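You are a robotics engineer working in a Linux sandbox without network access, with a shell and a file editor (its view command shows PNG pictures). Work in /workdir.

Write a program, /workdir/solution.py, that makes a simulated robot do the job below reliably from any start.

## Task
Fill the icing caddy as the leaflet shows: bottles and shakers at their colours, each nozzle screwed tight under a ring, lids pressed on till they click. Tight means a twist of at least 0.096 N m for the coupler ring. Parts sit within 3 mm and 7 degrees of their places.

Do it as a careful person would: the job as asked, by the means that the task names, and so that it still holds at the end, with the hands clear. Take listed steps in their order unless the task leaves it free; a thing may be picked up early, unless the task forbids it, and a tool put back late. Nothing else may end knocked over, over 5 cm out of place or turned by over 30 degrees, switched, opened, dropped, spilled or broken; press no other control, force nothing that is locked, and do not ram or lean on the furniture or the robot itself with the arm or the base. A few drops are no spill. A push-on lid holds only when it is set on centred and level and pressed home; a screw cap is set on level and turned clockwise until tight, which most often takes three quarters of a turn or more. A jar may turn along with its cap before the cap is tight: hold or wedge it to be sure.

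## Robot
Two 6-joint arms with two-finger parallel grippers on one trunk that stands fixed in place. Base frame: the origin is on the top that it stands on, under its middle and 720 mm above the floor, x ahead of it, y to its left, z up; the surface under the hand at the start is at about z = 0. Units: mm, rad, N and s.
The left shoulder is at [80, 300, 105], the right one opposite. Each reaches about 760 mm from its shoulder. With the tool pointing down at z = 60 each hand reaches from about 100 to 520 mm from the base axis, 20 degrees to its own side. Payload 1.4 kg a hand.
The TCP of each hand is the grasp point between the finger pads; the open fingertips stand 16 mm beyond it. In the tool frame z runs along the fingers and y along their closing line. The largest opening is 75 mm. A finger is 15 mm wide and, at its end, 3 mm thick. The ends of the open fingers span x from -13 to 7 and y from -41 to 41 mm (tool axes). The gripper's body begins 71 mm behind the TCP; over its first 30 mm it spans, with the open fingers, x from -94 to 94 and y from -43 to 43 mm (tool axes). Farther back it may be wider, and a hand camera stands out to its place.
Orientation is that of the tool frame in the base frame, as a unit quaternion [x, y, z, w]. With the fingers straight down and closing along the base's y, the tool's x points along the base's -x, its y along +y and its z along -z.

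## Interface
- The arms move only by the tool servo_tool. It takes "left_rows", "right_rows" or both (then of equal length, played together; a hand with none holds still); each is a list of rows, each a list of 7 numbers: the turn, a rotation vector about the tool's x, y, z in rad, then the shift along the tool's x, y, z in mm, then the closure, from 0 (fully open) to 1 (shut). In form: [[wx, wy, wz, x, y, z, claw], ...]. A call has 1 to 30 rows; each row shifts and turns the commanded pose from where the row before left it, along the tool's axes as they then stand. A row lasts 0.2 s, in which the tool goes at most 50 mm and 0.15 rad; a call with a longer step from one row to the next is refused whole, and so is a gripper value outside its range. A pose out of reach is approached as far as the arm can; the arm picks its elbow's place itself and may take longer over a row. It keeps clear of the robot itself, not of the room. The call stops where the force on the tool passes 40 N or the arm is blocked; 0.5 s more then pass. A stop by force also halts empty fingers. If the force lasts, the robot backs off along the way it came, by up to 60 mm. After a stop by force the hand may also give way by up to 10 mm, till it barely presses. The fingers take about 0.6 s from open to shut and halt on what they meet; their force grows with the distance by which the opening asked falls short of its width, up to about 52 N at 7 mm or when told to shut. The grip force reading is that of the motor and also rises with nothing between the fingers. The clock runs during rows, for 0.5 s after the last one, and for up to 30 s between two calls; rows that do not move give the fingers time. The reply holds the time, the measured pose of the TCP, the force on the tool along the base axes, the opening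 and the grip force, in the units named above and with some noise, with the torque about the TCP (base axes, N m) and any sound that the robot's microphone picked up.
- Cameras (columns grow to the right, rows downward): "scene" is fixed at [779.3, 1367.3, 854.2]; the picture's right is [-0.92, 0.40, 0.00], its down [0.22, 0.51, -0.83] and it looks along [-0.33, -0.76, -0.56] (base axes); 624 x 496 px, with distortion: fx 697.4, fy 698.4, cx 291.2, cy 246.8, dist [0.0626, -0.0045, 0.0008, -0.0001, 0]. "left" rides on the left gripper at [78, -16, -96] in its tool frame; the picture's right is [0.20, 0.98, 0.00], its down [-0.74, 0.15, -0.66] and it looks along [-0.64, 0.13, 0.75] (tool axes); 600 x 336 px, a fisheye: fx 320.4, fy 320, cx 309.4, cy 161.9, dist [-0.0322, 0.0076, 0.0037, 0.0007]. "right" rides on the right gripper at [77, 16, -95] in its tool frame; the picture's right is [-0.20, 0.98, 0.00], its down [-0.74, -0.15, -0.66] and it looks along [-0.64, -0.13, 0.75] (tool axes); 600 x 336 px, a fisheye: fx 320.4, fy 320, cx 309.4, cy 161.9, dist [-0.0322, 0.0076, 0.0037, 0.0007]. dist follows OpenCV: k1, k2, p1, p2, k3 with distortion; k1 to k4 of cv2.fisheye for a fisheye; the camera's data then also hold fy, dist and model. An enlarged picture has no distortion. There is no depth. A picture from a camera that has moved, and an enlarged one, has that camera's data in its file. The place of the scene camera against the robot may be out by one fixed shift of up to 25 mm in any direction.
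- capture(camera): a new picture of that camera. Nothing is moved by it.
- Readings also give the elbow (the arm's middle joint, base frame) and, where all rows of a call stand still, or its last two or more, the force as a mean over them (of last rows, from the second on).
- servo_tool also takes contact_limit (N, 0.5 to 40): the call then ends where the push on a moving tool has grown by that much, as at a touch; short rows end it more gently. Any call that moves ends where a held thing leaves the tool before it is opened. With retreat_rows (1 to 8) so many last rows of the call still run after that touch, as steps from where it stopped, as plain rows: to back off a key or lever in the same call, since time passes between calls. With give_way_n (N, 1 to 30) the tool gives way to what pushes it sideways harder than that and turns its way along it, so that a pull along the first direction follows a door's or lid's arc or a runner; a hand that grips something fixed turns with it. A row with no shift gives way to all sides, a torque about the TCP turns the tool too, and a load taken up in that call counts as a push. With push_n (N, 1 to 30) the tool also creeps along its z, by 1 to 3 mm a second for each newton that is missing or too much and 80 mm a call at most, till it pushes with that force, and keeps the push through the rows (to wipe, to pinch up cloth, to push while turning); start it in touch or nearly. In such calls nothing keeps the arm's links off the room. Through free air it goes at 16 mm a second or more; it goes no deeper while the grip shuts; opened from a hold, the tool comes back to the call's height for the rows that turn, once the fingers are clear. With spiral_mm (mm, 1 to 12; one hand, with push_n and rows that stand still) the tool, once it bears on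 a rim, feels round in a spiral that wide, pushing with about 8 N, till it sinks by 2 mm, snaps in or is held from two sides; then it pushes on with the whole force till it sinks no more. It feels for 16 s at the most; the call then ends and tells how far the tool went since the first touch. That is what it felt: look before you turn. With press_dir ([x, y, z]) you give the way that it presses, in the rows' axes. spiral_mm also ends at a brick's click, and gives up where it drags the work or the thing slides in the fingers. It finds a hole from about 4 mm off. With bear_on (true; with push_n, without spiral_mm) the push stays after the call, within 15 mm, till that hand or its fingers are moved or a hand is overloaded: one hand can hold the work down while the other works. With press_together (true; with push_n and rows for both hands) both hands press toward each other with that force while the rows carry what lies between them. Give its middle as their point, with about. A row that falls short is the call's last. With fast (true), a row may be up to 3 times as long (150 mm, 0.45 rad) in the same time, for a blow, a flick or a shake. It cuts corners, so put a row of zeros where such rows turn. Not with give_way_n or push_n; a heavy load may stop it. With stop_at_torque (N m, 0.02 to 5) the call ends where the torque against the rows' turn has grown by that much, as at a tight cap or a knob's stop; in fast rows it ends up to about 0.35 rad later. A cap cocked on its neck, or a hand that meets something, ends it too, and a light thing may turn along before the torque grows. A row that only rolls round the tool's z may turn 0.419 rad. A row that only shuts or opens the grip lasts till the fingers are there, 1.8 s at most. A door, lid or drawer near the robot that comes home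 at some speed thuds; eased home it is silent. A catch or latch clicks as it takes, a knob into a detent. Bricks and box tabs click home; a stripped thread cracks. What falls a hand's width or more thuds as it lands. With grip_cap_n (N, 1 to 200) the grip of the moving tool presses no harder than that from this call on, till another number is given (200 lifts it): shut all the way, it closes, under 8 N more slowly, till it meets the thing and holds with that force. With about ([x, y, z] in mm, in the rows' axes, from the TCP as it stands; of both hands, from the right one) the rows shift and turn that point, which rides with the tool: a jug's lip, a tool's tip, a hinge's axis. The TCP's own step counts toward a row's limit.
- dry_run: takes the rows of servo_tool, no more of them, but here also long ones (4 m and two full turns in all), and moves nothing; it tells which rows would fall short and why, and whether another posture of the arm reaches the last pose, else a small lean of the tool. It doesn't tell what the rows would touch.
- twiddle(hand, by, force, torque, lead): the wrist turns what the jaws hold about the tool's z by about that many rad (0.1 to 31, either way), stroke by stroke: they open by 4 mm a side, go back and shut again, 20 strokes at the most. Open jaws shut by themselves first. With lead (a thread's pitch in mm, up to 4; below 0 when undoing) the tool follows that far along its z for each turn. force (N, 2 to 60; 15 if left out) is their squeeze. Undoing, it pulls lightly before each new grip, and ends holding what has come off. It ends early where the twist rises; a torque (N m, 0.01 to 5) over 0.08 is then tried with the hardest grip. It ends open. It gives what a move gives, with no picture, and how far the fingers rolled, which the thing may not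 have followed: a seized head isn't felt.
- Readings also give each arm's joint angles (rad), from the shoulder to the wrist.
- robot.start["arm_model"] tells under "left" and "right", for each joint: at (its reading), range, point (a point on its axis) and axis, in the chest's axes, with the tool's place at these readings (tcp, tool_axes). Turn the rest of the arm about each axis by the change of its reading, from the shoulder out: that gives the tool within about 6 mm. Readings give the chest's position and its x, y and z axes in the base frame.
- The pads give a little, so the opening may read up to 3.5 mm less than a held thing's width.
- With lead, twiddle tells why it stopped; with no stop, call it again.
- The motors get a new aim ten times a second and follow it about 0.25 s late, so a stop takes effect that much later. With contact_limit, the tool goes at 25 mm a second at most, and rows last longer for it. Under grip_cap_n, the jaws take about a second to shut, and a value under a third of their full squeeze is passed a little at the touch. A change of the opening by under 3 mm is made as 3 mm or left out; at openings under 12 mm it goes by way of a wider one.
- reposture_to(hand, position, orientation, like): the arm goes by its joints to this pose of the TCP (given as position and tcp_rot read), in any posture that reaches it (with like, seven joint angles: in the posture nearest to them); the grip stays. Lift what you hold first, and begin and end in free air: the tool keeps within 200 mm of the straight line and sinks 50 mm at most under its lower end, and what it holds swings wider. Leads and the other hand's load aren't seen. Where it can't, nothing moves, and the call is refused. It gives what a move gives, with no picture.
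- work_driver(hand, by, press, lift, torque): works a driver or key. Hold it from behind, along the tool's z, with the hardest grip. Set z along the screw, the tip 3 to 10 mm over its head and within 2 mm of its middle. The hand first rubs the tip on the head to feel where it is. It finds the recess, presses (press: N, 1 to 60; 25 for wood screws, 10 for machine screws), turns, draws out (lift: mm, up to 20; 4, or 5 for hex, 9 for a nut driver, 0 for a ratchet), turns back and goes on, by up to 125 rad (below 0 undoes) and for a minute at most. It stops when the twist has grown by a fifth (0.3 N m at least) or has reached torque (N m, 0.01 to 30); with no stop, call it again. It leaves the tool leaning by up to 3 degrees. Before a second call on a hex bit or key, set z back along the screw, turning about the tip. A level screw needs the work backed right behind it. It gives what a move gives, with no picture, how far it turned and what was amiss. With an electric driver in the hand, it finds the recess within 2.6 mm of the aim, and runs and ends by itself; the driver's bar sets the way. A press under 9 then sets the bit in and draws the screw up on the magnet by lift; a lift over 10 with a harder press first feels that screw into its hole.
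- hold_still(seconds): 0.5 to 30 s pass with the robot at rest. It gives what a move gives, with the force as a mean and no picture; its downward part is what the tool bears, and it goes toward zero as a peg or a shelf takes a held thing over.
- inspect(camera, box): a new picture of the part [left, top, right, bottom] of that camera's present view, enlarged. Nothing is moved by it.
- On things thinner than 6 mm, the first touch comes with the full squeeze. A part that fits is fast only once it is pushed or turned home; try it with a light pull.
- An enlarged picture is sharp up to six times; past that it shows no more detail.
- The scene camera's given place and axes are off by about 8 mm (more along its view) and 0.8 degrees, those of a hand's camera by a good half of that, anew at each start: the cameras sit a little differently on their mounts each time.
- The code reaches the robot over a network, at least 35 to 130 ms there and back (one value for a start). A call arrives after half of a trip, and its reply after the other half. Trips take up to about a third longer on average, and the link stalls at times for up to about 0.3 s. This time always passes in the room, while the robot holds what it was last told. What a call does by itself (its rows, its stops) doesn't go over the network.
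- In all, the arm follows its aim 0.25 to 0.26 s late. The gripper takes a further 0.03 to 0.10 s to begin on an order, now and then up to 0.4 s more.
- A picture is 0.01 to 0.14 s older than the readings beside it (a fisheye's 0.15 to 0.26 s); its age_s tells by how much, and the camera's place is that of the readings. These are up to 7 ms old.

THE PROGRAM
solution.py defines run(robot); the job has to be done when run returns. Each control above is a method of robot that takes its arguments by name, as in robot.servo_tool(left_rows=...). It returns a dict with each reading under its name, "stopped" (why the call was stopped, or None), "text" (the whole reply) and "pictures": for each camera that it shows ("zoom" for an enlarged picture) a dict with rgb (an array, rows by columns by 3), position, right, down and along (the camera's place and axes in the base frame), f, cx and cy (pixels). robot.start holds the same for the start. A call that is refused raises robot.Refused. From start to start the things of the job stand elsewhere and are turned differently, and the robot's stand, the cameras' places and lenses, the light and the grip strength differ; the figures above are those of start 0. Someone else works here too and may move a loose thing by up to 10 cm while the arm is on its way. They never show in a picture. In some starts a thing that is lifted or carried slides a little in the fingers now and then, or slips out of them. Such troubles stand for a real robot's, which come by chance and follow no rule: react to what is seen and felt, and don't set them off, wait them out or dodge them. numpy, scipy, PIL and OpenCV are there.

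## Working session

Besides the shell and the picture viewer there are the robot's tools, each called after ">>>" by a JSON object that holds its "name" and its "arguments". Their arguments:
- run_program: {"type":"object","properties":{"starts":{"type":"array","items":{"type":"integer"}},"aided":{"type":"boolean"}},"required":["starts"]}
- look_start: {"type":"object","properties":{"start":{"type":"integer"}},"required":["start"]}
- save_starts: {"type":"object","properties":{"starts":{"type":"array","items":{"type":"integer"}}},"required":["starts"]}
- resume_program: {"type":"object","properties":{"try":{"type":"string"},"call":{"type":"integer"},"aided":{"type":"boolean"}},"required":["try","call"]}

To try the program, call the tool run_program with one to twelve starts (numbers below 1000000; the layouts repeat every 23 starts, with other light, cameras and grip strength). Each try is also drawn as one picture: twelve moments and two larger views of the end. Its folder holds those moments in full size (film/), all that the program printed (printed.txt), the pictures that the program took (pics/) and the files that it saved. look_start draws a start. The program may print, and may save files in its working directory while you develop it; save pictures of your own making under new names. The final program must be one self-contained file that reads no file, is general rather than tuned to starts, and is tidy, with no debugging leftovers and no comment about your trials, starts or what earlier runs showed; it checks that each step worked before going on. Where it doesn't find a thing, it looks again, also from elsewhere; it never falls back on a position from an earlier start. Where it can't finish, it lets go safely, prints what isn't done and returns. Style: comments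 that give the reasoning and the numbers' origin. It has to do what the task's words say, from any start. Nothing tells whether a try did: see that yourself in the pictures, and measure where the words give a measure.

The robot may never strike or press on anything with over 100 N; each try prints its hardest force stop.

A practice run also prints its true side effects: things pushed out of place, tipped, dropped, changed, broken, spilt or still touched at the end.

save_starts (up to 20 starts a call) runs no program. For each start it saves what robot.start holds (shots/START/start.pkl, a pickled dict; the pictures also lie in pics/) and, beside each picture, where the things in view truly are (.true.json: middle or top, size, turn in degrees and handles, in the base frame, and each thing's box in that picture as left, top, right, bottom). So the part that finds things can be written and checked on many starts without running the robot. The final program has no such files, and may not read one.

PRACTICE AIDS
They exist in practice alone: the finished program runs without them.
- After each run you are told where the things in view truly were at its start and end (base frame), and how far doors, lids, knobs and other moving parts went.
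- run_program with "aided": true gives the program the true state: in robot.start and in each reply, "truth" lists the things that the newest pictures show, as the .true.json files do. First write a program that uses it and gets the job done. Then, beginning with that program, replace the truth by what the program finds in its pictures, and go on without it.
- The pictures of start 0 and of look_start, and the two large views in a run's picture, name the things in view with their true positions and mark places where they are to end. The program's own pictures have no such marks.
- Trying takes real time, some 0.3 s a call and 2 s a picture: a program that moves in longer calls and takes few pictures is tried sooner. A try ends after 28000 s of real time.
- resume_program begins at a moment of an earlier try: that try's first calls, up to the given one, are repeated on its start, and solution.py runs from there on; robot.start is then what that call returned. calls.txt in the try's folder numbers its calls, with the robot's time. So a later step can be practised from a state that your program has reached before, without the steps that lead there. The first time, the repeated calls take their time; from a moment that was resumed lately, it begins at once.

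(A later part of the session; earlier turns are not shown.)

```bash
cd /workdir && cat src/e_world.py && cat src/a_geometry.py
```

```text
# ---------------------------------------------------------------------------------------------
# What is where: one Kalman filter for the arm's errors, the camera's mount and all the things
# ---------------------------------------------------------------------------------------------
class Thing:
    """Something with a pose in its parent's frame (the base frame if it has none)."""

    def __init__(self, shape, index):
        self.shape, self.index = shape, index
        self.parent, self.local = None, np.eye(4)
        self.kind = self.colour = None


class World:
    """The tool truly lies some degrees off its reading. That is put down to the joints: each has
    an offset, bends under its load, has play, and a slack that changes as the arm moves on.
    The first 24 states are these and the next two the whole arm's tilt; then come six for each
    thing, as a step of its pose."""

    # Expected values and spreads in degrees (per N m for the bending), from views of the caddy.
    EXPECTED = np.r_[[0] * 6, [0, 0.05, 0.15, 0.8, 1.5, 0], [0.17, 0.04, 0, 0.24, 0.22, 0.37],
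                     [0] * 6, 0, -0.5] * DEG
    SPREADS = np.r_[[0.5, 1.5, 1.5, 2.5, 2.5, 2.5], [0, 0.1, 0.15, 0.6, 0.8, 0],
                    [0.06, 0.05, 0.05, 0.1, 0.1, 0.15], [0.12, 0.14, 0.16, 0.22, 0.2, 0.25], 0.3, 0.9] * DEG

    def __init__(self, arm, start):
        self.arm, self.chain, self.things = arm, Chain(arm.side), []
        self.errors, self.P = self.EXPECTED.copy(), np.diag(self.SPREADS ** 2)
        arm.on_move = self.moved
        self.hand = Thing(Gripper(arm.opening), None)
        model = start["arm_model"][arm.side]
        U, _, Vt = np.linalg.svd(np.transpose(model["tool_axes"]))
        tool = pose(U @ Vt, model["tcp"] + UP * self.chain.base)
        self.given_mount = inverse(tool) @ camera_pose(start["pictures"][arm.side])
        # The task's figures for how a hand's camera sits on its mount.
        self.camera = self.add(None, self.given_mount, spread(0.35, 0.35, 4.5, 4.5), self.hand)
        self.things.clear()
        self.caddy = self.mat = self.held = None
        self.lost = None  # where a part was last known that has gone missing
        self.correct(np.zeros(len(self.P)))

    def add(self, shape, local, covariance, parent=None):
        taken = [t.index.start for t in self.things]
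        start = next(i for i in itertools.count(32 if shape else 26, 6) if i not in taken)
        self.P = np.pad(self.P, (0, max(start + 6 - len(self.P), 0)))
        thing = Thing(shape, slice(start, start + 6))
        self.things.append(thing)
        self.put(thing, local, covariance, parent)
        return thing

    def put(self, thing, local, covariance, parent=None):
        """Forget what was known of a thing's pose, and give it this one."""
        thing.parent, thing.local = parent, local
        self.P[thing.index] = self.P[:, thing.index] = 0
        self.P[thing.index, thing.index] = covariance

    def lose(self, thing):
        """Strike a part off, with all that sits on it, and note where to seek it."""
        for child in [t for t in self.things if t.parent is thing]:
            self.lose(child)
        self.lost = self.middle(thing) * [1, 1, 0]
        self.things.remove(thing)
        if thing is self.held:
            self.held = None

    def loosen(self, thing, covariance):
        self.P[thing.index, thing.index] += covariance

    def all(self, kind):
        return [t for t in self.things if t.kind is kind]

    def loose(self, kind=None):
        return [t for t in self.things if t.kind and not t.parent and kind in (None, t.kind)]

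    def resting(self, kind, T, across):
        """A pose set down on what lies under it, with its spread. On the mat's edge it may lean."""
        under = apply(inverse(self.mat.local) @ T, kind.shape.skin)
        outside = box_distance(under[:, :2], MAT.half[:2])[under[:, 2] < under[:, 2].min() + 7]
        edge = outside.min() < across and outside.max() > -across
        floor = MAT.height * (0.5 if edge else outside.min() < 0)
        tilt = 9 if edge else 0.3 if lean(T) < 0.7 else 1
        return shifted(T, UP * (floor - under[:, 2].min())), spread(tilt, 10, across, 2 if edge else 0.3)

    def moved(self, travel, play_taken_up):
        """The slack is a new one after about half a radian of travel, or where play changes sides."""
        keep = np.exp(-travel / 0.5 - 0.1 * play_taken_up)
        self.errors[18:24] *= keep
        self.P[18:24] *= keep[:, None]
        self.P[:, 18:24] *= keep
        self.P[18:24, 18:24] += np.diag((1 - keep ** 2) * self.SPREADS[18:24] ** 2)

    def error_terms(self, q, play):
        return np.hstack([np.eye(6), np.diag(self.chain.load(q)), -np.diag(play), np.eye(6)])

    def true_joints(self, q, play=None):
        return q + self.error_terms(q, self.arm.play if play is None else play) @ self.errors[:24]

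    def read_joints(self, true, play=None):
        """The readings at which the joints truly have these angles."""
        return 2 * true - self.true_joints(true, play)

    def usual_error(self):
        """The joints' errors in a usual working posture."""
        q = np.array([0, 0.5, 1.3, 1.3, 0, 0])
        return self.true_joints(q, 0 * q) - q

    def pose(self, thing):
        if thing is self.hand:
            return self.chain.tool(self.true_joints(self.arm.q))
        return self.pose(thing.parent) @ thing.local if thing.parent else thing.local

    def middle(self, thing):
        return apply(self.pose(thing), UP * thing.shape.height / 2)

    def sensitivity(self, thing):
        """The step of a thing's pose in the base frame for a change of each state."""
        J = np.zeros((6, len(self.P)))
        if thing is self.hand:
            q = self.arm.q
            J[:, :24] = self.chain.motion(self.true_joints(q)) @ self.error_terms(q, self.arm.play)
            axes = np.eye(3)[:2]
            J[:, 24:26] = np.c_[axes, np.cross(axes, self.pose(thing)[:3, 3] - self.chain.base)].T
            return J
        R = np.eye(3)
        if thing.parent:
            R, J = self.pose(thing.parent)[:3, :3], self.sensitivity(thing.parent)
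            J[3:] += np.cross(J[:3].T, R @ thing.local[:3, 3]).T
        J[:, thing.index] += np.kron(np.eye(2), R)
        return J

    def relative(self, thing, to):
        """A thing's pose in another's frame, and how it depends on the states."""
        A, B, JA, JB = self.pose(to), self.pose(thing), self.sensitivity(to), self.sensitivity(thing)
        JA[3:] += np.cross(JA[:3].T, B[:3, 3] - A[:3, 3]).T
        return inverse(A) @ B, np.kron(np.eye(2), A[:3, :3].T) @ (JB - JA)

    def correct(self, change):
        self.errors += change[:26]
        self.chain.tilt = rotation([*self.errors[24:], 0])
        for thing in self.things + [self.camera]:
            thing.local = stepped(thing.local, change[thing.index])

    def update(self, thing, to, guess, information, pull):
        """Take in a measurement of a relative pose, given in information form about a guess."""
        done = np.zeros(len(self.P))
        for _ in range(2):
            T, J = self.relative(thing, to)
            gain = self.P @ J.T @ np.linalg.inv(np.eye(6) + information @ J @ self.P @ J.T)
            change = gain @ (pull - information @ (step_between(guess, T) - J @ done))
            self.correct(change - done)
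            done = change
        self.P -= gain @ information @ J @ self.P
        self.P = (self.P + self.P.T) / 2

    def cover(self, but):
        """A test of which points in the camera's frame lie behind things other than these."""
        camera = self.pose(self.camera)
        self.hand.shape.opening = self.arm.opening
        others = [(t.shape, inverse(camera) @ self.pose(t))
                  for t in self.things + [self.hand] if t not in but]

        def hidden(points):
            length, rays, covered = norm(points), unit(points), np.zeros(len(points), bool)
            for shape, T in others:
                middle, size = apply(T, UP * shape.height / 2), shape.size
                along = rays @ middle
                near = (middle @ middle - along ** 2 < (size + 2) ** 2) & (along - size < length - 2)
                if near.any():
                    end = np.minimum(along + size, length - 2)[near, None]
                    at = end - (end - along[near, None] + size) * np.linspace(0, 1, 26) ** 1.5
                    gap = shape.distance(apply(inverse(T), rays[near, None] * at[..., None]))
                    # A margin for the other's own edge, but none where the two things touch.
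                    covered[near] |= (gap < np.minimum(0.2 * (length[near, None] - at) - 0.8, 1.5)).any(1)
            return covered
        return hidden

    def fit(self, view, thing, tries=3):
        guess, J = self.relative(thing, self.camera)
        return Fit(view, thing.shape, guess, J @ self.P @ J.T + self.noise(thing, guess),
                   self.cover([thing]), tries)

    @staticmethod
    def noise(thing, T):
        """What no fit gets below: a shape's size is known to some 0.1 mm, and so its distance."""
        size = thing.shape.radius
        middle = apply(T, UP * thing.shape.height / 2)
        floor = spread(0.06 + 6 / size, 0.06 + 6 / size, 0.15, norm(middle) * (0.001 + 0.08 / size))
        if thing.shape is MAT:  # its edges are soft, and only a part of them is in any one view
            floor = spread(1, 0.5, 3, 8)
        return in_axes(floor, turn_onto(UP, unit(middle)))

    def accept(self, thing, fit):
        soften = np.linalg.inv(np.eye(6) + fit.information @ self.noise(thing, fit.guess))
        self.update(thing, self.camera, fit.guess, soften @ fit.information, soften @ fit.pull)
import contextlib
import itertools

import cv2
import numpy as np
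from scipy.ndimage import gaussian_filter1d, minimum_filter
from scipy.optimize import linear_sum_assignment
from scipy.spatial.transform import Rotation

cv2.setNumThreads(1)  # the pictures are small, and the room's clock runs on processor time

# ---------------------------------------------------------------------------------------------
# Geometry. A pose is a 4 x 4 matrix; lengths are in mm and angles in rad. A "step" is a small
# change of a pose: a rotation vector about the pose's own origin, then a shift (parent's axes).
# ---------------------------------------------------------------------------------------------
DEG = np.pi / 180
UP = np.array([0.0, 0.0, 1.0])


def dot(a, b):
    return np.einsum("...i,...i->...", a, b)


def norm(v):
    return np.sqrt(dot(v, v))


def unit(v):
    v = np.asarray(v, float)
    return v / np.maximum(norm(v), 1e-12)[..., None]


def wrap(angle, period=2 * np.pi):
    return (angle + period / 2) % period - period / 2


def bearing(v):
    return np.arctan2(v[1], v[0])


def heading(angle):
    return np.array([np.cos(angle), np.sin(angle), 0.0])


def rotation(vector):
    return cv2.Rodrigues(np.asarray(vector, float))[0]


def about(axis, angle):
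    """Rotation about coordinate axis 0, 1 or 2; the angle may be an array."""
    c, s = np.cos(angle), np.sin(angle)
    i, j = (axis + 1) % 3, (axis + 2) % 3
    R = np.zeros(np.shape(angle) + (3, 3))
    R[..., axis, axis] = 1
    R[..., i, i], R[..., i, j], R[..., j, i], R[..., j, j] = c, -s, s, c
    return R


def turn_onto(a, b):
    """The least rotation that takes the unit vector a onto b."""
    axis = np.cross(a, b)
    if norm(axis) < 1e-9:
        axis = np.cross(a, [0.6, 0.8, 0.0] if abs(a[2]) > 0.5 else UP)
    return rotation(unit(axis) * np.arctan2(norm(np.cross(a, b)), a @ b))


def pose(R=np.eye(3), p=(0.0, 0.0, 0.0)):
    R, p = np.asarray(R), np.asarray(p)
    T = np.zeros(np.broadcast_shapes(R.shape[:-2], p.shape[:-1]) + (4, 4))
    T[..., :3, :3], T[..., :3, 3], T[..., 3, 3] = R, p, 1
    return T


def inverse(T):
    return pose(T[:3, :3].T, -T[:3, :3].T @ T[:3, 3])


def apply(T, points):
    """Points moved by a pose, or by each of an array of poses."""
    shift = T[:3, 3] if T.ndim == 2 else T[..., None, :3, 3]
    return np.asarray(points, float) @ np.swapaxes(T[..., :3, :3], -1, -2) + shift


def shifted(T, shift):
    T = T.copy()
    T[..., :3, 3] += shift
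    return T


def stepped(T, step):
    return pose(rotation(step[:3]) @ T[:3, :3], T[:3, 3] + step[3:])


def step_between(A, B):
    turn = Rotation.from_matrix(B[:3, :3] @ A[:3, :3].T).as_rotvec()
    return np.r_[turn, B[:3, 3] - A[:3, 3]]


def lean(T):
    """Angle between a pose's z axis and the vertical."""
    return np.arccos(np.clip(T[2, 2], -1, 1))


def righted(T):
    return pose(turn_onto(T[:3, 2], UP) @ T[:3, :3], T[:3, 3])


def spread(tilt=0.0, spin=0.0, across=0.0, height=0.0):
    """Covariance of a step from its standard deviations, in degrees and mm."""
    return np.diag(np.square([tilt * DEG, tilt * DEG, spin * DEG, across, across, height]))


def in_axes(covariance, R):
    """A step's covariance after its axes have been turned by R."""
    B = np.kron(np.eye(2), R)
    return B @ covariance @ B.T


def box_distance(points, half):
    d = np.abs(points) - half
    return norm(np.maximum(d, 0)) + np.minimum(d.max(-1), 0)


def segment_distance(points, a, b):
    t = np.clip(dot(points - a, b - a) / dot(b - a, b - a), 0, 1)
    return norm(points - a - t[..., None] * (b - a))


def polygon_distance(points, corners):
    """Signed distance of plane points from a polygon, negative inside."""
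    distance = np.full(points.shape[:-1], np.inf)
    inside = np.zeros(points.shape[:-1], bool)
    x, y = points[..., 0], points[..., 1]
    for a, b in zip(corners, np.roll(corners, -1, 0)):
        distance = np.minimum(distance, segment_distance(points, a, b))
        if a[1] != b[1]:
            crossing = a[0] + (y - a[1]) * (b[0] - a[0]) / (b[1] - a[1])
            inside ^= ((a[1] > y) != (b[1] > y)) & (x < crossing)
    return np.where(inside, -distance, distance)
```

```bash
cd /workdir && cat src/ee_room.py src/ef_pilot.py src/g_plan.py src/bb_kinds.py
```

```text
# ---------------------------------------------------------------------------------------------
# Keeping clear: distances from the arm to all else, and routes. Joint angles are true ones here.
# ---------------------------------------------------------------------------------------------
class Room:
    LIFTS = np.array([0, 12, 25, 40, 57, 76, 98, 122, 150, 180, 215])
    SIDES = np.array([-120, -90, -60, -30, 0, 30, 60])
    ALONG = np.arange(-600, 601, 5)  # places along the mat's back edge

    def __init__(self, world, start):
        self.world, self.chain = world, world.chain
        self.unknown = 180.0  # below this height something may stand unseen
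        self.paper = np.zeros(len(self.ALONG))  # votes for and against the leaflet at each place
        side = "right" if world.arm.side == "left" else "left"
        idle, base = Chain(side), self.chain.base
        *joints, tool = idle.links(idle.joints(tool_pose(start, side)))
        joints += [tool[:3, 3]]
        # Rods as their ends and radius: the mast with its foot, this arm's column, the idle arm.
        self.rods = [(UP * -40, UP * 25, 47), (UP * 25, UP * 70, 38), (UP * 70, np.array([-165, 0, 600]), 22),
                     (base - UP * 105, base, 36), (base - UP * 10, base, 52)]
        self.rods += [(a, b, 100) for a, b in zip(joints, joints[1:])]

    def free(self, points, but=()):
        """The distance from points to the nearest part or the caddy."""
        world = self.world
        return np.min([t.shape.distance(apply(inverse(world.pose(t)), points)) for t in world.things
                       if t not in but and t is not world.mat], 0)

    def behind(self, points):
        """The distance from points to the leaflet on its stand, or to the counter beyond it.

        The leaflet is 420 wide and 270 high, and leans back by 28 degrees from 20 mm behind the
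        mat. It is taken to fill every stretch that suits the votes, and all till it has been seen.
        """
        x, y, z = np.moveaxis(apply(inverse(self.world.mat.local), points), -1, 0)
        merit = np.convolve(np.sign(self.paper), np.ones(85), "same")
        middles = self.ALONG[(merit > merit.max() - 2.5) | (merit.max() < 20)]
        front = (MAT.half[1] + 12 - y) * np.cos(25 * DEG) + z * np.sin(25 * DEG)
        aside = np.maximum(middles[0] - x, x - middles[-1]) - 215
        return np.maximum(np.clip(aside, front, front + 180), z - 290)

    def gaps(self, q, balls, but=()):
        """For each posture, the least gap to the table or mat, and to everything else.

        The balls ride with the tool. The farther one is from the TCP, the less sure its place.
        """
        world = self.world
        shoulder, elbow, pitch, yaw, T = self.chain.links(q)
        motor = np.cross(unit(yaw - pitch), about(2, q[:, 0])[..., 1])  # the yaw motor stands out
        links = [(elbow + pitch) / 2, (elbow + 3 * pitch) / 4, pitch, yaw, yaw + 62 * motor]
        hand = apply(T, balls[:, :3])
        points = np.concatenate([hand, np.stack(links, 1)], 1)
        radii = np.r_[balls[:, 3] + 0.04 * np.maximum(norm(balls[:, :3]) - 40, 0), 40, 40, 55, 45, 42]
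        below, beside = points[..., 2] - self.unknown, np.full(points.shape[:2], 200.0)
        if world.mat:
            on_mat = apply(inverse(world.mat.local), points)
            # The mat is taken as 8 mm larger all round, as its edges are not known any better.
            below = np.minimum(below, box_distance(on_mat - UP * MAT.half, MAT.half + [8, 8, 0]))
            beside = self.behind(points)
        solids = [(t.shape, world.pose(t)) for t in world.things
                  if t not in but and t is not world.mat and t is not world.held]
        for shape, at in solids + [(PLATE, pose(p=self.chain.base * [1, 1, 0]))]:
            near = norm(points - apply(at, UP * shape.height / 2)) < shape.size + radii + 40
            beside[near] = np.minimum(beside[near], shape.distance(apply(inverse(at), points[near])))
        for a, b, radius in self.rods:
            near = segment_distance(T[:, :3, 3], a, b) < radius + 300
            beside[near] = np.minimum(beside[near], segment_distance(points[near], a, b) - radius)
        own = segment_distance(hand, shoulder[:, None], elbow[:, None]) - 30 - balls[:, 3]
        return (below - radii).min(1), np.minimum((beside - radii).min(1), own.min(1))

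    def cramp(self, q):
        """How far the hand is inside the space that the robot keeps free round the arm's column,
        the upper arm and the trunk. These three distances match dry_run to about 15 mm."""
        shoulder, elbow, *_, T = self.chain.links(q)
        foot = self.chain.base * [1, 1, 0]
        back, lens, body = np.moveaxis(apply(T, [[-44, 0, -40], [80, 0, -130], [0, 0, -70]]), -2, 0)
        return np.max([135 - segment_distance(back, foot, self.chain.base),
                       60 - segment_distance(lens, shoulder, elbow),
                       126 - segment_distance(body, 0 * foot, foot)], 0)

    def route(self, start, goal, balls, headroom):
        """A path between two postures and its least gap. It is the straight one, with the wrist
        lifted and moved in or out where that keeps it clear and some headroom over the table."""
        probes = apply(self.chain.tool(np.linspace(start, goal, 9)), [[0, 0, 30], [90, 0, -100]])
        count = int(norm(np.diff(probes, axis=0)).sum(0).max() / 24) + 3
        straight = np.linspace(start, goal, count)[:, None, None]
        grid = self.chain.raised(straight, self.LIFTS[:, None], self.SIDES)
        able = self.chain.leeway(grid) > min(self.chain.leeway(straight).min() - 0.01, 0.02)
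        below, beside = np.full((2,) + able.shape, -50.0)
        below[able], beside[able] = self.gaps(grid[able], balls)
        gap = np.minimum(below, beside)
        cost = (1 + self.LIFTS[:, None] / 100 + np.abs(self.SIDES) / 100
                + np.maximum(headroom - below, 0) / 10 + np.exp(np.minimum(22 - gap, 50) / 3))
        cost[able] += np.exp(np.minimum(self.cramp(grid[able]) + 10, 40) / 6)
        first, last = ((i, 0, list(self.SIDES).index(0)) for i in (0, count - 1))
        total = np.full(cost.shape, np.inf)
        for _ in range(count + 2 * len(self.LIFTS) + len(self.SIDES)):
            total = cost + minimum_filter(total, 3)
            total[last] = 0
        cells = [first]
        while cells[-1] != last:
            corner = np.maximum(np.array(cells[-1]) - 1, 0)
            around = total[tuple(slice(a, b + 2) for a, b in zip(corner, cells[-1]))]
            cells.append(tuple(corner + np.unravel_index(around.argmin(), around.shape)))
        cells = tuple(np.transpose(cells))
        path = gaussian_filter1d(grid[cells], 0.8, axis=0, mode="nearest")
        return np.vstack([path[1:-1], goal]), gap[cells][1:].min()
class Trouble(Exception):
    """A step did not work out; the text tells how."""


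class Pilot:
    """Brings the hand to true poses, by clear ways."""

    def __init__(self, world, room):
        self.world, self.room, self.arm, self.chain = world, room, world.arm, world.chain

    def balls(self, opening, load=None, sparse=1):
        """The hand's balls, and those of a load given as a shape and its pose in the hand."""
        balls = Gripper(opening).balls(self.world.camera.local[:3, 3])
        if load:
            skin = apply(load[1], load[0].skin[::3])
            balls = np.vstack([balls, np.c_[skin, np.zeros(len(skin))]])
        return balls[(balls[:, 3] > 0) | (np.arange(len(balls)) % sparse == 0)]

    def here(self):
        return self.world.true_joints(self.arm.q)

    def reach(self, T):
        """The posture for a tool pose. The wrist cannot bend down far enough when it is high or
        far out; then the tool leans outward about the fingertips, as little as will do."""
        world, tips = self.world, apply(T, UP * Gripper.TIP)
        swing = about(2, bearing(tips - self.chain.base))
        R = swing @ about(1, -np.arange(0, 30, 0.25) * DEG) @ swing.T @ T[:3, :3]
        postures = self.chain.joints(pose(R, tips - R[..., 2] * Gripper.TIP))
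        able = self.chain.leeway(postures - world.usual_error()) > 0.025
        if not able.any():
            raise Trouble("a pose is out of reach")
        return postures[able.argmax()]

    def allowed(self, T, opening, margin):
        """Whether the robot lets the tool come to a pose, or one so much nearer the arm's column.
        It is asked only where that is cramped."""
        try:
            q = self.reach(shifted(T, margin * unit((self.chain.base - T[:3, 3]) * [1, 1, 0])))
        except Trouble:
            return False
        return self.room.cramp(q) < -45 or self.arm.clear_of_itself(self.world.read_joints(q), opening)

    def move(self, *legs, **options):
        """Follow legs as the arm does, and notice if the load has been lost."""
        arrived = self.arm.follow(*legs, **options)
        log("move", self.arm.reply, legs[-1][0][-1])
        held = self.world.held
        if held and (self.arm.opening < 10 or "left the tool" in str(self.arm.reply["stopped"])):
            self.world.lose(held)
            raise Trouble(f"a {held.kind.name} slipped out of the fingers")
        return arrived

    def along(self, tools, pace, **options):
        """Take the tool through these poses, allowing for each joint's play where it turns about."""
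        play, last, path = self.arm.play, self.here(), []
        for q in map(self.reach, tools):
            play, last = np.clip(play + 2 * (q - last) / Arm.BACKLASH, -1, 1), q
            path.append(self.world.read_joints(q, play))
        return self.move((path, pace), **options)

    def straight(self, goal, pace, **options):
        start = self.world.pose(self.world.hand)
        step = step_between(start, goal)
        shares = np.linspace(0, 1, int(norm(step[3:]) / 12) + 2)[1:]
        return self.along([stepped(start, share * step) for share in shares], pace, **options)

    def rise(self, height, pace=0.3):
        return self.straight(shifted(self.world.pose(self.world.hand), UP * height), pace)

    def settle(self, goal, rise):
        """Come down on a pose with care. Each joint first draws back by more than its play, so
        that it comes in as it did the last time, and as it will go on."""
        q, above = self.reach(goal), self.reach(shifted(goal, UP * rise))
        way = np.where(np.abs(q - above) > 2e-4 * rise, np.sign(q - above), 1)
        above -= way * np.maximum(Arm.BACKLASH + 0.003 - np.abs(q - above), 0)
        return self.move(([self.world.read_joints(above, way)], 0.3), ([self.world.read_joints(q, way)], 0.1))

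    def travel(self, goal, opening=None):
        """Go to a posture. A load is carried low, so that a slip is only a short fall."""
        held = self.world.held
        balls = self.balls(max(self.arm.opening, opening or 0), held and (held.shape, held.local), 3)
        path, gap = self.room.route(self.here(), goal, balls, 20 if held else 110)
        log("route", len(path), gap)
        if gap < -3:
            raise Trouble("there is no clear way")
        if opening is not None:
            self.arm.closure = 1 - opening / Arm.OPEN
        if not self.move(([self.world.read_joints(q) for q in path], 0.6 if held else 0.9)):
            raise Trouble("the arm met something on its way")

    def lookout(self, point, distance, turn=0.0):
        """Go to where the camera sees a point from about this distance, as steeply as may be,
        in the middle of a half of its view; the shut gripper stands between the halves. With
        turn, a view along that bearing is liked better."""
        world = self.world
        zenith, azimuth, spin, far, aside = (a.ravel() for a in np.meshgrid(
            np.arange(8, 60, 12) * DEG, np.arange(16) * np.pi / 8, np.arange(16) * np.pi / 8,
            distance * np.array([0.55, 0.75, 1, 1.3]), [-0.48, 0.48]))
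        R = about(2, azimuth) @ about(1, np.pi - zenith) @ about(2, spin)
        camera = pose(R @ about(1, aside) @ about(0, -0.1), point - R[..., 2] * far[:, None])
        tools = camera @ inverse(world.camera.local)
        q = self.chain.joints(tools)
        cost = (zenith / 0.5) ** 2 + 3 * np.abs(np.log(far / distance)) + 0.3 * norm(q - self.here())
        if turn:
            cost -= 2 * np.sin(zenith) * np.cos(azimuth - turn)
        able = (self.chain.leeway(q) > 0.07) & (tools[:, 2, 3] > self.room.unknown + 50)
        q = q[able][np.argsort(cost[able])[:200]]
        clear = np.minimum(*self.room.gaps(q, self.balls(0, sparse=3))) > 25
        for goal in q[clear & (self.room.cramp(q) < -15)][::8][:3]:
            with contextlib.suppress(Trouble):
                self.travel(goal, 0)
                return True
        return False
# ---------------------------------------------------------------------------------------------
# How to take a part and where to set it down
# ---------------------------------------------------------------------------------------------
def squared(kind, T):
    """The pose of a round part spun about its axis till its y is level."""
    if kind is BOTTLES or np.sin(lean(T)) < 0.05:
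        return T
    return pose(about(2, bearing(T[:3, 2])) @ about(1, lean(T)), T[:3, 3])


class Planner:
    """A part goes straight to its place if one nearly upright grasp suits both ends. If it lies,
    or is too far off for that, it is first set down on the mat, more than once if need be."""

    HALT = 6.0  # what a halt on the mat costs, against the costs of poor grasps

    def __init__(self, pilot):
        self.pilot, self.world, self.room, self.chain = pilot, pilot.world, pilot.room, pilot.chain
        self.failed = []  # tool poses at which taking or placing a part did not work

    def costs(self, poses, balls, but, rise=0.0, held=False, lift=0.0):
        """How poor each tool pose is: infinite if it, or one so much higher, cannot be had.
        Once a part is held, the tool may lean a little to get there, and the gaps may be nil.
        Poses that would touch the table or the mat are raised, by lift at most."""
        error = self.world.usual_error()
        q = self.chain.joints(poses)
        leeway = np.minimum(self.chain.leeway(q - error),
                            self.chain.leeway(self.chain.joints(shifted(poses, UP * rise)) - error))
        able = (leeway > 0.035 - 0.1 * held) & (poses[..., 2, 2] < -0.25)
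        cost = np.full(able.shape, np.inf)
        if able.any():
            q, tools, leeway = q[able], poses[able], leeway[able]
            below, beside = self.room.gaps(q, balls, but)
            raised = np.clip(1.2 - below, 0, lift)
            poses[able, 2, 3] += raised
            below += raised
            risks = (8 * np.exp(-beside / 4) + 3 * np.exp(-below / 1.5) + 6 * np.exp(self.room.cramp(q) / 10)
                     + raised / 2 + 0.1 / np.maximum(leeway, 0.035) + 100 * np.maximum(0.035 - leeway, 0))
            for T in self.failed:
                risks += 10 * np.exp(-(norm(tools[:, :3, 3] - T[:3, 3]) / 30) ** 2
                                     - 5 * ((tools[:, :3, :3] - T[:3, :3]) ** 2).sum((1, 2)))
            awkward = 4 * (1 + tools[:, 2, 2]) + 6 * tools[:, 2, 1] ** 2 + 0.15 * q[:, 5] ** 2
            cost[able] = np.where(np.minimum(below, beside) > 0.4 - 2 * held, risks + awkward, np.inf)
        return cost

    def grasps(self, thing, T, rise=0.0, held=False):
        """For each band and pitch: the band, and the tool's poses and their costs at every spin,
        were the part at T. One that stands may be gripped 5 mm higher than usual, one that lies 2."""
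        rows, lift = [], 0 if held else 5 if lean(T) < 0.7 else 2
        for band in thing.kind.bands:
            tools = squared(thing.kind, T) @ band.tools
            costs = self.costs(tools, self.pilot.balls(band.opening), [thing], rise, held, lift)
            rows += zip(itertools.repeat(band), tools, costs)
        return rows

    def least(self, thing, T, rise=0.0):
        """The cost of the best spin for each band and pitch."""
        return np.array([costs.min() for _, _, costs in self.grasps(thing, T, rise)])

    def halts(self, thing):
        """Poses at which the part could be let go on the mat, each with the one that it comes
        to rest in. They lie in the open, in easy reach, and near the part."""
        world, kind = self.world, thing.kind
        spots = apply(world.mat.local, list(itertools.product(
            range(-345, 346, 15), range(-105, 76, 15), [MAT.height])))
        free = np.minimum(self.room.free(spots + UP * 8, [thing]), 90)
        cost = (np.abs(norm(spots - self.chain.base) - 390) / 60 - free / 15 + 50 * (free < 35)
                + norm(spots - world.pose(thing)[:3, 3]) / 300)
        leans = [(0, 0)] + [(kind.rights, 0)] * int(lean(world.pose(thing)) > 0.1)
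        if lean(world.pose(thing)) > 0.7:
            leans.append((kind.tilts[0],) * 2)
        for _ in range(3):
            spot = spots[cost.argmin()]
            cost += 60 * (norm(spots - spot) < 70)
            outward = bearing(spot - self.chain.base) / DEG
            for (tilt, rest), turn in itertools.product(leans, range(0, 360, 30)):
                if tilt or not turn:
                    poses = [laid(kind.shape, a, outward + turn) for a in (tilt, rest)]
                    yield [shifted(T, spot - apply(T, UP * kind.shape.height / 2) * [1, 1, 0]) for T in poses]

    def as_held(self, thing, near):
        """The held part's pose just over the mat near another pose, with the tool upright."""
        outward = bearing(near[:3, 3] - self.chain.base)
        tool = pose(about(2, outward) @ about(1, np.pi), near[:3, 3])
        lowest = min(apply(tool @ thing.local, thing.shape.skin)[:, 2].min(), tool[2, 3] - Gripper.TIP - 3)
        return shifted(tool, UP * (MAT.height - lowest)) @ thing.local

    def plans(self, thing, place, halting):
        """Every way to take a part: the cost to the end, the band, the tool's pose, the first halt.
        A part of another kind than the place's is only moved out of the way."""
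        kind, T = thing.kind, self.world.pose(thing)
        pitches = np.abs(np.concatenate([band.pitches for band in kind.bands]))
        last = np.full(len(pitches), 0.0 if halting else np.inf)
        if kind is place.kind:
            # A lid that is held askew pivots in the fingers when it is pressed.
            upright = pitches < (8 if kind is LIDS else 15) * DEG
            upright[len(kind.bands[0].pitches):] = False
            last = np.where(upright, self.least(thing, place.seat(self.world), place.entry + 3)
                            + 3 * pitches, np.inf)
        after, stops, stances = last, [None] * len(last), [T]
        if halting:
            halts = list(self.halts(thing))
            put, take = (np.array([self.least(thing, at) for at in poses]) for poses in zip(*halts))
            onward = (take + last).min(1)  # the cost from each halt to the end
            for _ in range(2):
                onward = np.minimum(onward, (take + (put + onward[:, None]).min(0)).min(1) + self.HALT)
            total = put + onward[:, None] + self.HALT
            after, stops = total.min(0), [halts[i][0] for i in total.argmin(0)]
            if 0.1 < lean(T) < 0.7:  # it leans on the mat's edge, and may be gripped as if it stood
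                stances.append(shifted(righted(T), 8 * (T[:3, 2] - UP)))
        return [(cost + rest, band, tool, stop) for stance in stances
                for (band, tools, costs), rest, stop in zip(self.grasps(thing, stance), after, stops)
                for tool, cost in zip(tools, costs) if np.isfinite(cost + rest)]

    def stroke(self, ring, tool):
        """The first and last turn of the longest stroke for which tool(turn) has room. Where
        there is hardly any, the wrist's last stretch of roll is taken, as it needs least reach."""
        turns = np.arange(-36, 36) * 5 * DEG
        tools = np.array([tool(turn) for turn in turns])
        q = self.chain.joints(tools) - self.world.usual_error()
        order = np.argsort(np.nan_to_num(q[:, 5], nan=9))
        turns, tools, q = np.unwrap(turns[order]), tools[order], q[order]
        able = self.chain.leeway(q) > 0.05
        balls = self.pilot.balls(ring.kind.bands[0].opening)
        able[able] = self.room.gaps(self.chain.joints(tools[able]), balls, [ring, ring.parent])[1] > 5
        runs = [list(run) for room, run in itertools.groupby(range(len(able)), able.__getitem__) if room]
        run = max(runs, key=len, default=[])
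        if len(run) < 8:
            run = np.flatnonzero((q[:, 5] > 1.3) & (q[:, 5] < 2))
        return turns[run[0]], turns[run[-1]]

    def delivery(self, thing, T, band, rise):
        """The held part's pose like T but for a spin about its axis, whichever suits the arm."""
        count = 4 if thing.kind is BOTTLES and (rise or lean(T) > 0.7) else 72
        poses = T @ pose(about(2, np.arange(count) * 2 * np.pi / count))
        cost = self.costs(poses @ inverse(thing.local), self.pilot.balls(band.opening), [thing], rise, True)
        if np.isinf(cost.min()):
            raise Trouble(f"the {thing.kind.name} cannot be put there as it is held")
        return poses[cost.argmin()]
def laid(shape, tilt, turn):
    """The pose of a shape that leans by tilt toward the bearing turn (degrees) and touches z = 0."""
    T = pose(about(2, turn * DEG) @ about(1, tilt * DEG))
    return shifted(T, -UP * apply(T, shape.skin)[:, 2].min())


class Band:
    """A belt round a part by which it is held, from the height low up.

    tools holds the tool's poses in the part's frame, by pitch and by spin about the part's axis.
    At a pitch of 0 the fingers point along that axis; at a positive one the camera is uppermost.
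    """

    def __init__(self, width, low, bite, pitches, spins=24):
        self.width, self.pitches = width, np.array(pitches) * DEG
        self.opening = width + 12  # 6 mm a side is three times the arm's usual miss
        # The axis crosses the pads bite mm behind their ends, which are 12.6 mm wide.
        middle = low + np.maximum(bite * np.cos(self.pitches), 0) + 6.3 * np.abs(np.sin(self.pitches))
        R = about(1, np.pi + self.pitches)
        tools = pose(R, middle[:, None] * UP - R @ [0.5, 0, Gripper.TIP - bite])
        self.tools = pose(about(2, np.arange(spins) * 2 * np.pi / spins)) @ tools[:, None]


class Kind:
    """A kind of part: how many there are, how one may rest, and where it is held."""

    def __init__(self, name, shape, count, paint, bands, tilts, rights, turns=(0,)):
        self.name, self.shape, self.count, self.bands = name, shape, count, bands
        self.paint = circle(paint[0], UP * paint[1], 16)[0]  # points that show its colour
        self.tilts = tilts  # the leans at which it rests when it does not stand, in degrees
        self.rights = rights  # let go at this lean, half of that at which it tips, it stands up
        self.standing = [laid(shape, 0, turn) for turn in turns]
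        self.fallen = [[laid(shape, tilt, turn) for turn in range(0, 360, 15 if tilt < 180 else 360)]
                       for tilt in tilts]


PITCHES = [0] + [side * p for p in (7, 14, *range(21, 120, 7)) for side in (-1, 1)]
BOTTLES = Kind("bottle", BOTTLE, 4, (17, 52), [Band(40, 38, 12, PITCHES, 4),
                                               Band(24.6, 64.5, 6, range(-70, 30, 7))],
               [90], 8, range(0, 90, 15))
NOZZLES = Kind("nozzle", NOZZLE, 4, (3, 20), [Band(19.5, 3.8, 4.5, PITCHES)], [104.5], 25)
RINGS = Kind("ring", RING, 4, (14, 13), [Band(34.1, 2.5, 5, PITCHES + [140, -140])], [90, 180], 25)
SHAKERS = Kind("shaker", SHAKER, 3, (8, 34), [Band(32, 26, 6, PITCHES)], [90], 8)
LIDS = Kind("lid", LID, 3, (12, 11), [Band(34.5, 2, 5, PITCHES + [140, -140])], [90, 180], 25, (0, 22))
KINDS = (BOTTLES, NOZZLES, RINGS, SHAKERS, LIDS)
```

```bash
cd /workdir && cat src/f_eyes.py
```

```text
# ---------------------------------------------------------------------------------------------
# Looking with the hand's camera
# ---------------------------------------------------------------------------------------------
def scan(view, camera, shape, rests, slack, tiles, size):
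    """Poses on the table at which a shape's outline lies best on edges, as (merit, pose).

    Within a tile of the picture the outline hardly changes, so it is only slid about there.
    """
    slides = np.array(list(itertools.product(range(-size // 2, size // 2, slack), repeat=2)))
    to_camera, middle, found = inverse(camera), UP * shape.height / 2, []

    def placed(rest, pixel):
        centre = apply(rest, middle)
        return shifted(rest, view.meets(camera, pixel, centre[2] + MAT.height) - centre)

    for centre, rest in itertools.product(tiles, rests):
        _, pixels, normals = view.outline(shape, to_camera @ placed(rest, centre))
        every = 1 + len(pixels) // 80
        pixels, normals = pixels[::every], normals[::every]
        merit = all_round(view.support(pixels + slides[:, None], normals, slack), view.way(normals))
        found.append((merit.max(), rest, centre + slides[merit.argmax()]))
    found.sort(key=lambda f: -f[0])
    return [(merit, placed(rest, pixel)) for merit, rest, pixel in found[:8]]


class Eyes:
    """Takes pictures, finds things in them, and tells the world what they show."""

    SEEN = 0.4  # true fits score 0.5 to 0.9 from near; clutter and shadows stay under 0.35
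    FAINT, SURE = 0.3, 0.55  # from afar, a score between these may be either

    def __init__(self, robot, pilot):
        self.robot, self.pilot, self.world, self.room = robot, pilot, pilot.world, pilot.room
        self.side = pilot.arm.side
        self.lens = View(robot.start["pictures"][self.side])
        self.labels = self.white = None
        self.random = np.random.default_rng(0)

    def picture(self, points, margin):
        """An enlarged picture of these points of the base frame, with a margin in rad. It shows a
        square of the plane z = 1 in the camera's frame, which is kept inside the lens's field."""
        world, lens = self.world, self.lens
        field = np.tan(np.minimum(lens.centre, lens.size - lens.centre) / lens.f)
        points = apply(inverse(world.pose(world.camera)), points)
        flat = np.clip(points[:, :2] / np.maximum(points[:, 2:], 1), -field, field)
        half = np.clip(np.ptp(flat, axis=0).max() / 2 + margin, 0.12, field.min())
        middle = np.clip((flat.max(0) + flat.min(0)) / 2, half - field, field - half)
        corners = [[*(middle + offset), 1] for offset in itertools.product((-half, half), repeat=2)]
        box = np.sort(lens.pixel(np.array(corners)), 0)[1:3].ravel().round().astype(int).tolist()
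        picture = self.robot.inspect(camera=self.side, box=box)["pictures"]["zoom"]
        # The camera's place in a picture's data is a finer reading of the arm than the tool's.
        world.arm.q = world.arm.chain.joints(camera_pose(picture) @ inverse(world.given_mount))
        return picture

    def refit(self, view, thing, least=0.15):
        """Fit a thing where it is thought to be. True if it is seen, False if it is not there,
        None if too little of it is in view to tell."""
        world, before = self.world, self.world.P.copy()
        for _ in range(2):
            fit = world.fit(view, thing)
            log("fit", thing, fit, view)
            if fit.shown >= least and fit.score >= self.SEEN and not self.mistaken(view, thing, fit):
                world.accept(thing, fit)
                return True
            if fit.shown < least or thing is world.mat:
                break
            # Try once more, as if the arm and the thing were farther off than they are thought to be.
            world.P[18:24, 18:24] += np.diag((2 * World.SPREADS[18:24]) ** 2)
            if not thing.parent:
                world.loosen(thing, spread(0, 1, 4, 1))
        world.P = before
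        return None if fit.shown < least else False

    def mistaken(self, view, thing, fit):
        """Whether a loose part's fit is only fair and the colour wrong, as on the mat's edge."""
        if fit.score > self.SURE or thing not in self.world.loose():
            return False
        colour = self.colour(view, fit.pose, thing.kind.paint, [thing])
        return colour is not None and not self.plausible(thing.kind, colour)

    def look(self, *things, also=()):
        """Fit these things in one picture, which shows the points also besides the parts."""
        points = [apply(self.world.pose(t), t.shape.skin) for t in things if t.kind]
        picture = self.picture(np.vstack([*points, *also]), 0.06)
        # At over 5 pixels to the mm, edges are too blurred and the ring's knurls show.
        view = View(picture, 5 * norm(np.vstack(points) - picture["position"]).mean() / picture["f"])
        return [self.refit(view, thing, 0.15 if thing.kind else 0.05) for thing in things]

    def look_at_fingers(self):
        """Learn how the camera sits on the hand."""
        hand = self.world.hand
        hand.shape.opening = self.world.arm.opening
        picture = self.picture(apply(self.world.pose(hand), hand.shape.outline(UP)[0]), 0.03)
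        return self.refit(View(picture), hand)

    def colour(self, view, T, points, but):
        """The median colour at points of a thing with the pose T in the camera's frame."""
        points = apply(T, points)
        free = view.holds(view.pixel(points)) & ~self.world.cover(but)(points)
        if free.mean() < 0.4:
            return None
        return unit(np.median(view.sample(view.rgb, view.pixel(points[free])), 0))

    def find_caddy(self, points):
        """Seek the caddy round each of these points in turn, and read its labels."""
        world = self.world
        for point in points:
            if self.pilot.lookout(point, 430) and self.spot_caddy(self.picture([point], 0.6)):
                if self.labels is not None:
                    return
                point = world.caddy.local[:3, 3]
                for turn in (0, 2, 4):
                    if self.pilot.lookout(point, 380, turn) and self.read_labels():
                        return
        raise Trouble("the caddy is not to be seen")

    def spot_caddy(self, picture):
        """Seek the caddy at any turn. Till it is found, the camera may be 5 degrees off."""
        world, view = self.world, View(picture, 0.45)
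        camera = world.pose(world.camera)
        rests = [pose(about(2, a * DEG)) for a in range(0, 360, 6)]
        tiles = itertools.product(*(range(34, n, 68) for n in view.size))
        doubt = in_axes(spread(3, 2, 5, 12), camera[:3, :3].T)
        cover = world.cover([t for t in world.things if t.parent or not t.kind])
        fits = [Fit(view, CADDY, inverse(camera) @ T, doubt, cover, 2)
                for _, T in scan(view, camera, CADDY, rests, 4, tiles, 68)]
        fit = Fit(View(picture), CADDY, max(fits, key=lambda f: f.merit).pose, doubt / 10, cover)
        log("caddy", fit.score, fit.shown)
        if fit.score < 0.55 or fit.shown < 0.6:
            return False
        T = camera @ fit.pose
        level = pose(about(2, bearing(T[:3, 0])), [*T[:2, 3], MAT.height]), spread(0.05, 10, 40, 0.3)
        world.caddy = world.caddy or world.add(CADDY, *level)
        world.put(world.caddy, *level)
        world.accept(world.caddy, fit)
        if not world.mat:  # it lies square under the caddy, with more of it to the left
            world.mat = world.add(MAT, world.caddy.local @ pose(p=[-103, -14, -MAT.height]),
                                  spread(0.02, 1, 10, 0.1))
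        return True

    def read_labels(self):
        """The seven labels' colours, and the caddy's own white beside them."""
        caddy = self.world.caddy
        view = View(self.picture(apply(caddy.local, CADDY.border[0]), 0.03))
        if self.refit(view, caddy):
            T, patch = self.world.relative(caddy, self.world.camera)[0], rectangle(UP * 0, (10, 2.5), 3)[0]
            colours = [self.colour(view, T, at + patch, [caddy])
                       for at in (*CADDY.labels, [32.5, -15, CADDY.height])]
            if all(c is not None for c in colours):
                self.labels, self.white = np.array(colours[:7]), colours[7]
        return self.labels is not None

    def plausible(self, kind, colour):
        """Bottles and shakers have a label's colour, rings are as white as the caddy, lids teal."""
        if colour is None:
            return False
        if kind in (BOTTLES, SHAKERS):
            labels = self.labels[:4] if kind is BOTTLES else self.labels[4:]
            return norm(labels - colour).min() < 0.27
        red, green, _ = colour / self.white
        return {RINGS: norm(colour - self.white) < 0.13, LIDS: green > 1.15 * red,
                NOZZLES: green < 1.15 * red}[kind]

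    def vacant(self, points):
        """Whether loose parts could lie at these points of the table."""
        world = self.world
        on_mat, base = apply(inverse(world.mat.local), points), world.chain.base[:2]
        plan = points[..., :2]
        return ((self.room.behind(points) > 0) & (MAT.distance(on_mat) < 300) & (norm(plan - base) < 800)
                & (box_distance(np.abs(plan) - np.abs(base), PLATE.half[:2]) > 0) & (norm(plan) > 45)
                & (box_distance(apply(inverse(world.caddy.local), points)[..., :2], CADDY.half[:2]) > 0))

    def in_sight(self, points):
        """Whether neither a thing nor the robot stands between the camera and these points."""
        world = self.world
        camera = world.pose(world.camera)
        sights = np.linspace(camera[:3, 3], points, 20)
        shoulder, elbow, *_ = world.chain.links(world.arm.q)
        gaps = [segment_distance(sights, a, b).min(0) - radius
                for a, b, radius in [*self.room.rods, (shoulder, elbow, 40)]]
        return (np.min(gaps, 0) > 0) & ~world.cover([world.mat])(apply(inverse(camera), points))

    def seek_leaflet(self, view):
        """Vote on where the leaflet's blank foot is. Beside the caddy's white, wood has at most
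        0.75 as much blue to its red, and paper at least 0.85."""
        world = self.world
        strip = apply(world.mat.local, [[(x, 170 + 0.53 * z, z) for z in (15, 25, 35)] for x in Room.ALONG])
        pixels = view.pixel(apply(inverse(world.pose(world.camera)), strip))
        seen = view.holds(pixels).all(1) & self.in_sight(strip[:, 1])
        red, _, blue = (np.median(view.sample(view.rgb, pixels), 1) / self.white).T
        self.room.paper += seen * np.sign(blue - 0.8 * red)

    def marks(self, view):
        """Points over the table round which edges run every way, the plainest first. Parts come
        to 0.065 and more on this measure, the grain of wood and of the picture to 0.04."""
        maps, camera = view.edge_maps(0), self.world.pose(self.world.camera)
        busy = np.min([cv2.GaussianBlur(a + b, (0, 0), 9) for a, b in zip(maps[::2], maps[1::2])], 0)
        rows, columns = np.nonzero((busy == cv2.dilate(busy, disc(12))) & (busy > 0.05))
        pixels = np.c_[columns, rows][np.argsort(-busy[rows, columns])]
        return [view.meets(camera, pixel, 20) for pixel in pixels]

    def unexplained(self, mark):
        """Whether a mark is in the open, and not on or at the edge of something known."""
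        sight = np.linspace(self.world.pose(self.world.camera)[:3, 3], mark, 40)
        return (self.vacant(mark) and self.in_sight(circle(4, mark, 6)[0]).all()
                and self.room.free(mark - UP * 12) > 3 and self.room.behind(sight).min() > -5)

    def identify(self, picture, mark, tilts, least):
        """Add the part that lies at a mark, if it scores over least; give its score and middle.
        Of the shapes that fit, the one that accounts for the most edge is taken. tilts tells in
        how many ways each kind may have fallen."""
        world, fine, coarse = self.world, View(picture), View(picture, 0.45)
        camera = world.pose(world.camera)
        at = apply(inverse(camera), mark)
        guesses, found = [], []
        for kind in KINDS:
            size = int(1.7 * kind.shape.size * coarse.f[0] / at[2])
            for rests in [kind.standing] + kind.fallen[:tilts[kind]]:
                best = scan(coarse, camera, kind.shape, rests, 2 + size // 100, [coarse.pixel(at)], size)
                guesses += [(merit, kind, T) for merit, T in best[:2] if merit > 0.12]
        for _, kind, T in sorted(guesses, key=lambda guess: -guess[0])[:7]:
            middle = apply(T, UP * kind.shape.height / 2)
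            if self.room.free(middle) < 3 or any(norm(middle - world.middle(t)) < 18 for t in world.loose()):
                continue
            T, doubt = world.resting(kind, T, 2)
            fit = Fit(fine, kind.shape, inverse(camera) @ T,
                      in_axes(doubt + spread(0.5, 0, 0, 3), camera[:3, :3].T), world.cover([]), 2)
            colour = self.colour(fine, fit.pose, kind.paint, [])
            log("guess", kind, fit, fine, colour)
            if fit.score > self.FAINT and fit.shown > 0.55 and self.plausible(kind, colour):
                edge = (fit.score - self.FAINT) * len(fit.outline(fit.pose)[0]) ** 0.5
                found.append((edge, kind, T, doubt, fit, colour))
        if not found:
            return 0.0, mark
        _, kind, T, doubt, fit, colour = max(found, key=lambda f: f[0])
        if fit.score > least:
            thing = world.add(kind.shape, T, doubt + spread(0, 0, 20, 0))
            thing.kind, thing.colour = kind, colour
            world.accept(thing, fit)
            log("found", thing, fit, fine)
        return fit.score, apply(camera @ fit.pose, UP * kind.shape.height / 2)

    def survey(self, point, tilts):
        """From where the arm is, check on what is known round a point and seek what is not.
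        Gives the view, and the marks that need a closer look."""
        world, view = self.world, View(self.picture([point], 0.6))
        self.refit(view, world.caddy)
        self.refit(view, world.mat, 0.1)
        self.seek_leaflet(view)
        for thing in world.loose():
            if self.refit(view, thing, 0.7) is False and self.look(thing) == [False]:
                world.things.remove(thing)
        tried, doubtful, picture, centre = [], [], None, None
        for mark in self.marks(view):
            if self.unexplained(mark) and all(norm(mark - other) > 18 for other in tried):
                if picture is None or norm(mark - centre) > 30:
                    picture, centre = self.picture(circle(80, mark, 8)[0], 0), mark
                score, middle = self.identify(picture, mark, tilts, self.SURE)
                if score <= self.SURE:
                    tried.append(mark)
                    doubtful.append((score, middle))
        return view, [middle for score, middle in sorted(doubtful, key=lambda d: -d[0]) if score]

    def examine(self, mark, tilts):
        """Go close to a mark and add the part that lies there, if any."""
        if self.room.free(mark) > 3 and self.pilot.lookout(mark, 210):
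            view = View(self.picture(circle(110, mark, 8)[0], 0), 0.6)
            for thing in self.world.loose():
                self.refit(view, thing, 0.7)
            self.identify(self.picture(circle(70, mark, 8)[0], 0), mark, tilts, self.SEEN)

    def confirm(self, thing):
        """Whether a thing is still there: it is, unless two closer looks from aside miss it."""
        missed = 0
        for turn in (1, 3, 5):
            if missed < 2 and self.pilot.lookout(self.world.middle(thing), 220, turn):
                seen = self.look(thing.parent, thing)[1]
                if seen:
                    return True
                missed += seen is False
        return missed < 2

    def search(self, kinds, near=None):
        """Look the table over till all parts of these kinds are known, beginning near a point
        or else on the mat. What a first round misses is sought from nearer and from aside."""
        world = self.world
        spots = apply(world.mat.local, list(itertools.product(range(-600, 601, 40), range(-420, 301, 40), [10])))
        far = MAT.distance(apply(inverse(world.mat.local), spots)) if near is None else norm(spots - near)
        close = norm(spots[:, None] - spots) < 140  # what one picture is sure to cover

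        def complete():
            return all(len(world.all(kind)) >= kind.count for kind in kinds)

        for again in range(3):
            # Rings, lids and bottles stand unless they were dropped; the others may lie anyway.
            tilts = {kind: 2 if kind in kinds and (again or near is not None) else
                     int(kind in (NOZZLES, SHAKERS)) for kind in KINDS}
            unseen, examined = np.exp(-np.maximum(far, 0) / 100), []
            for _ in range(14):
                if complete():
                    return
                vacant = self.vacant(spots)
                best = (vacant * (close @ (vacant * unseen))).argmax()
                turn = self.random.uniform(0, 2 * np.pi) if again else 0
                if self.pilot.lookout(spots[best], 300 if again else 380, turn):
                    view, doubtful = self.survey(spots[best], tilts)
                    pixels = view.pixel(apply(inverse(world.pose(world.camera)), spots))
                    unseen[view.holds(pixels, 35) & self.in_sight(spots) & self.vacant(spots)] = 0
                    for mark in doubtful:
                        if not complete() and all(norm(mark - other) > 25 for other in examined):
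                            self.examine(mark, tilts)
                            examined.append(mark)
                unseen[close[best]] *= 0.3
```

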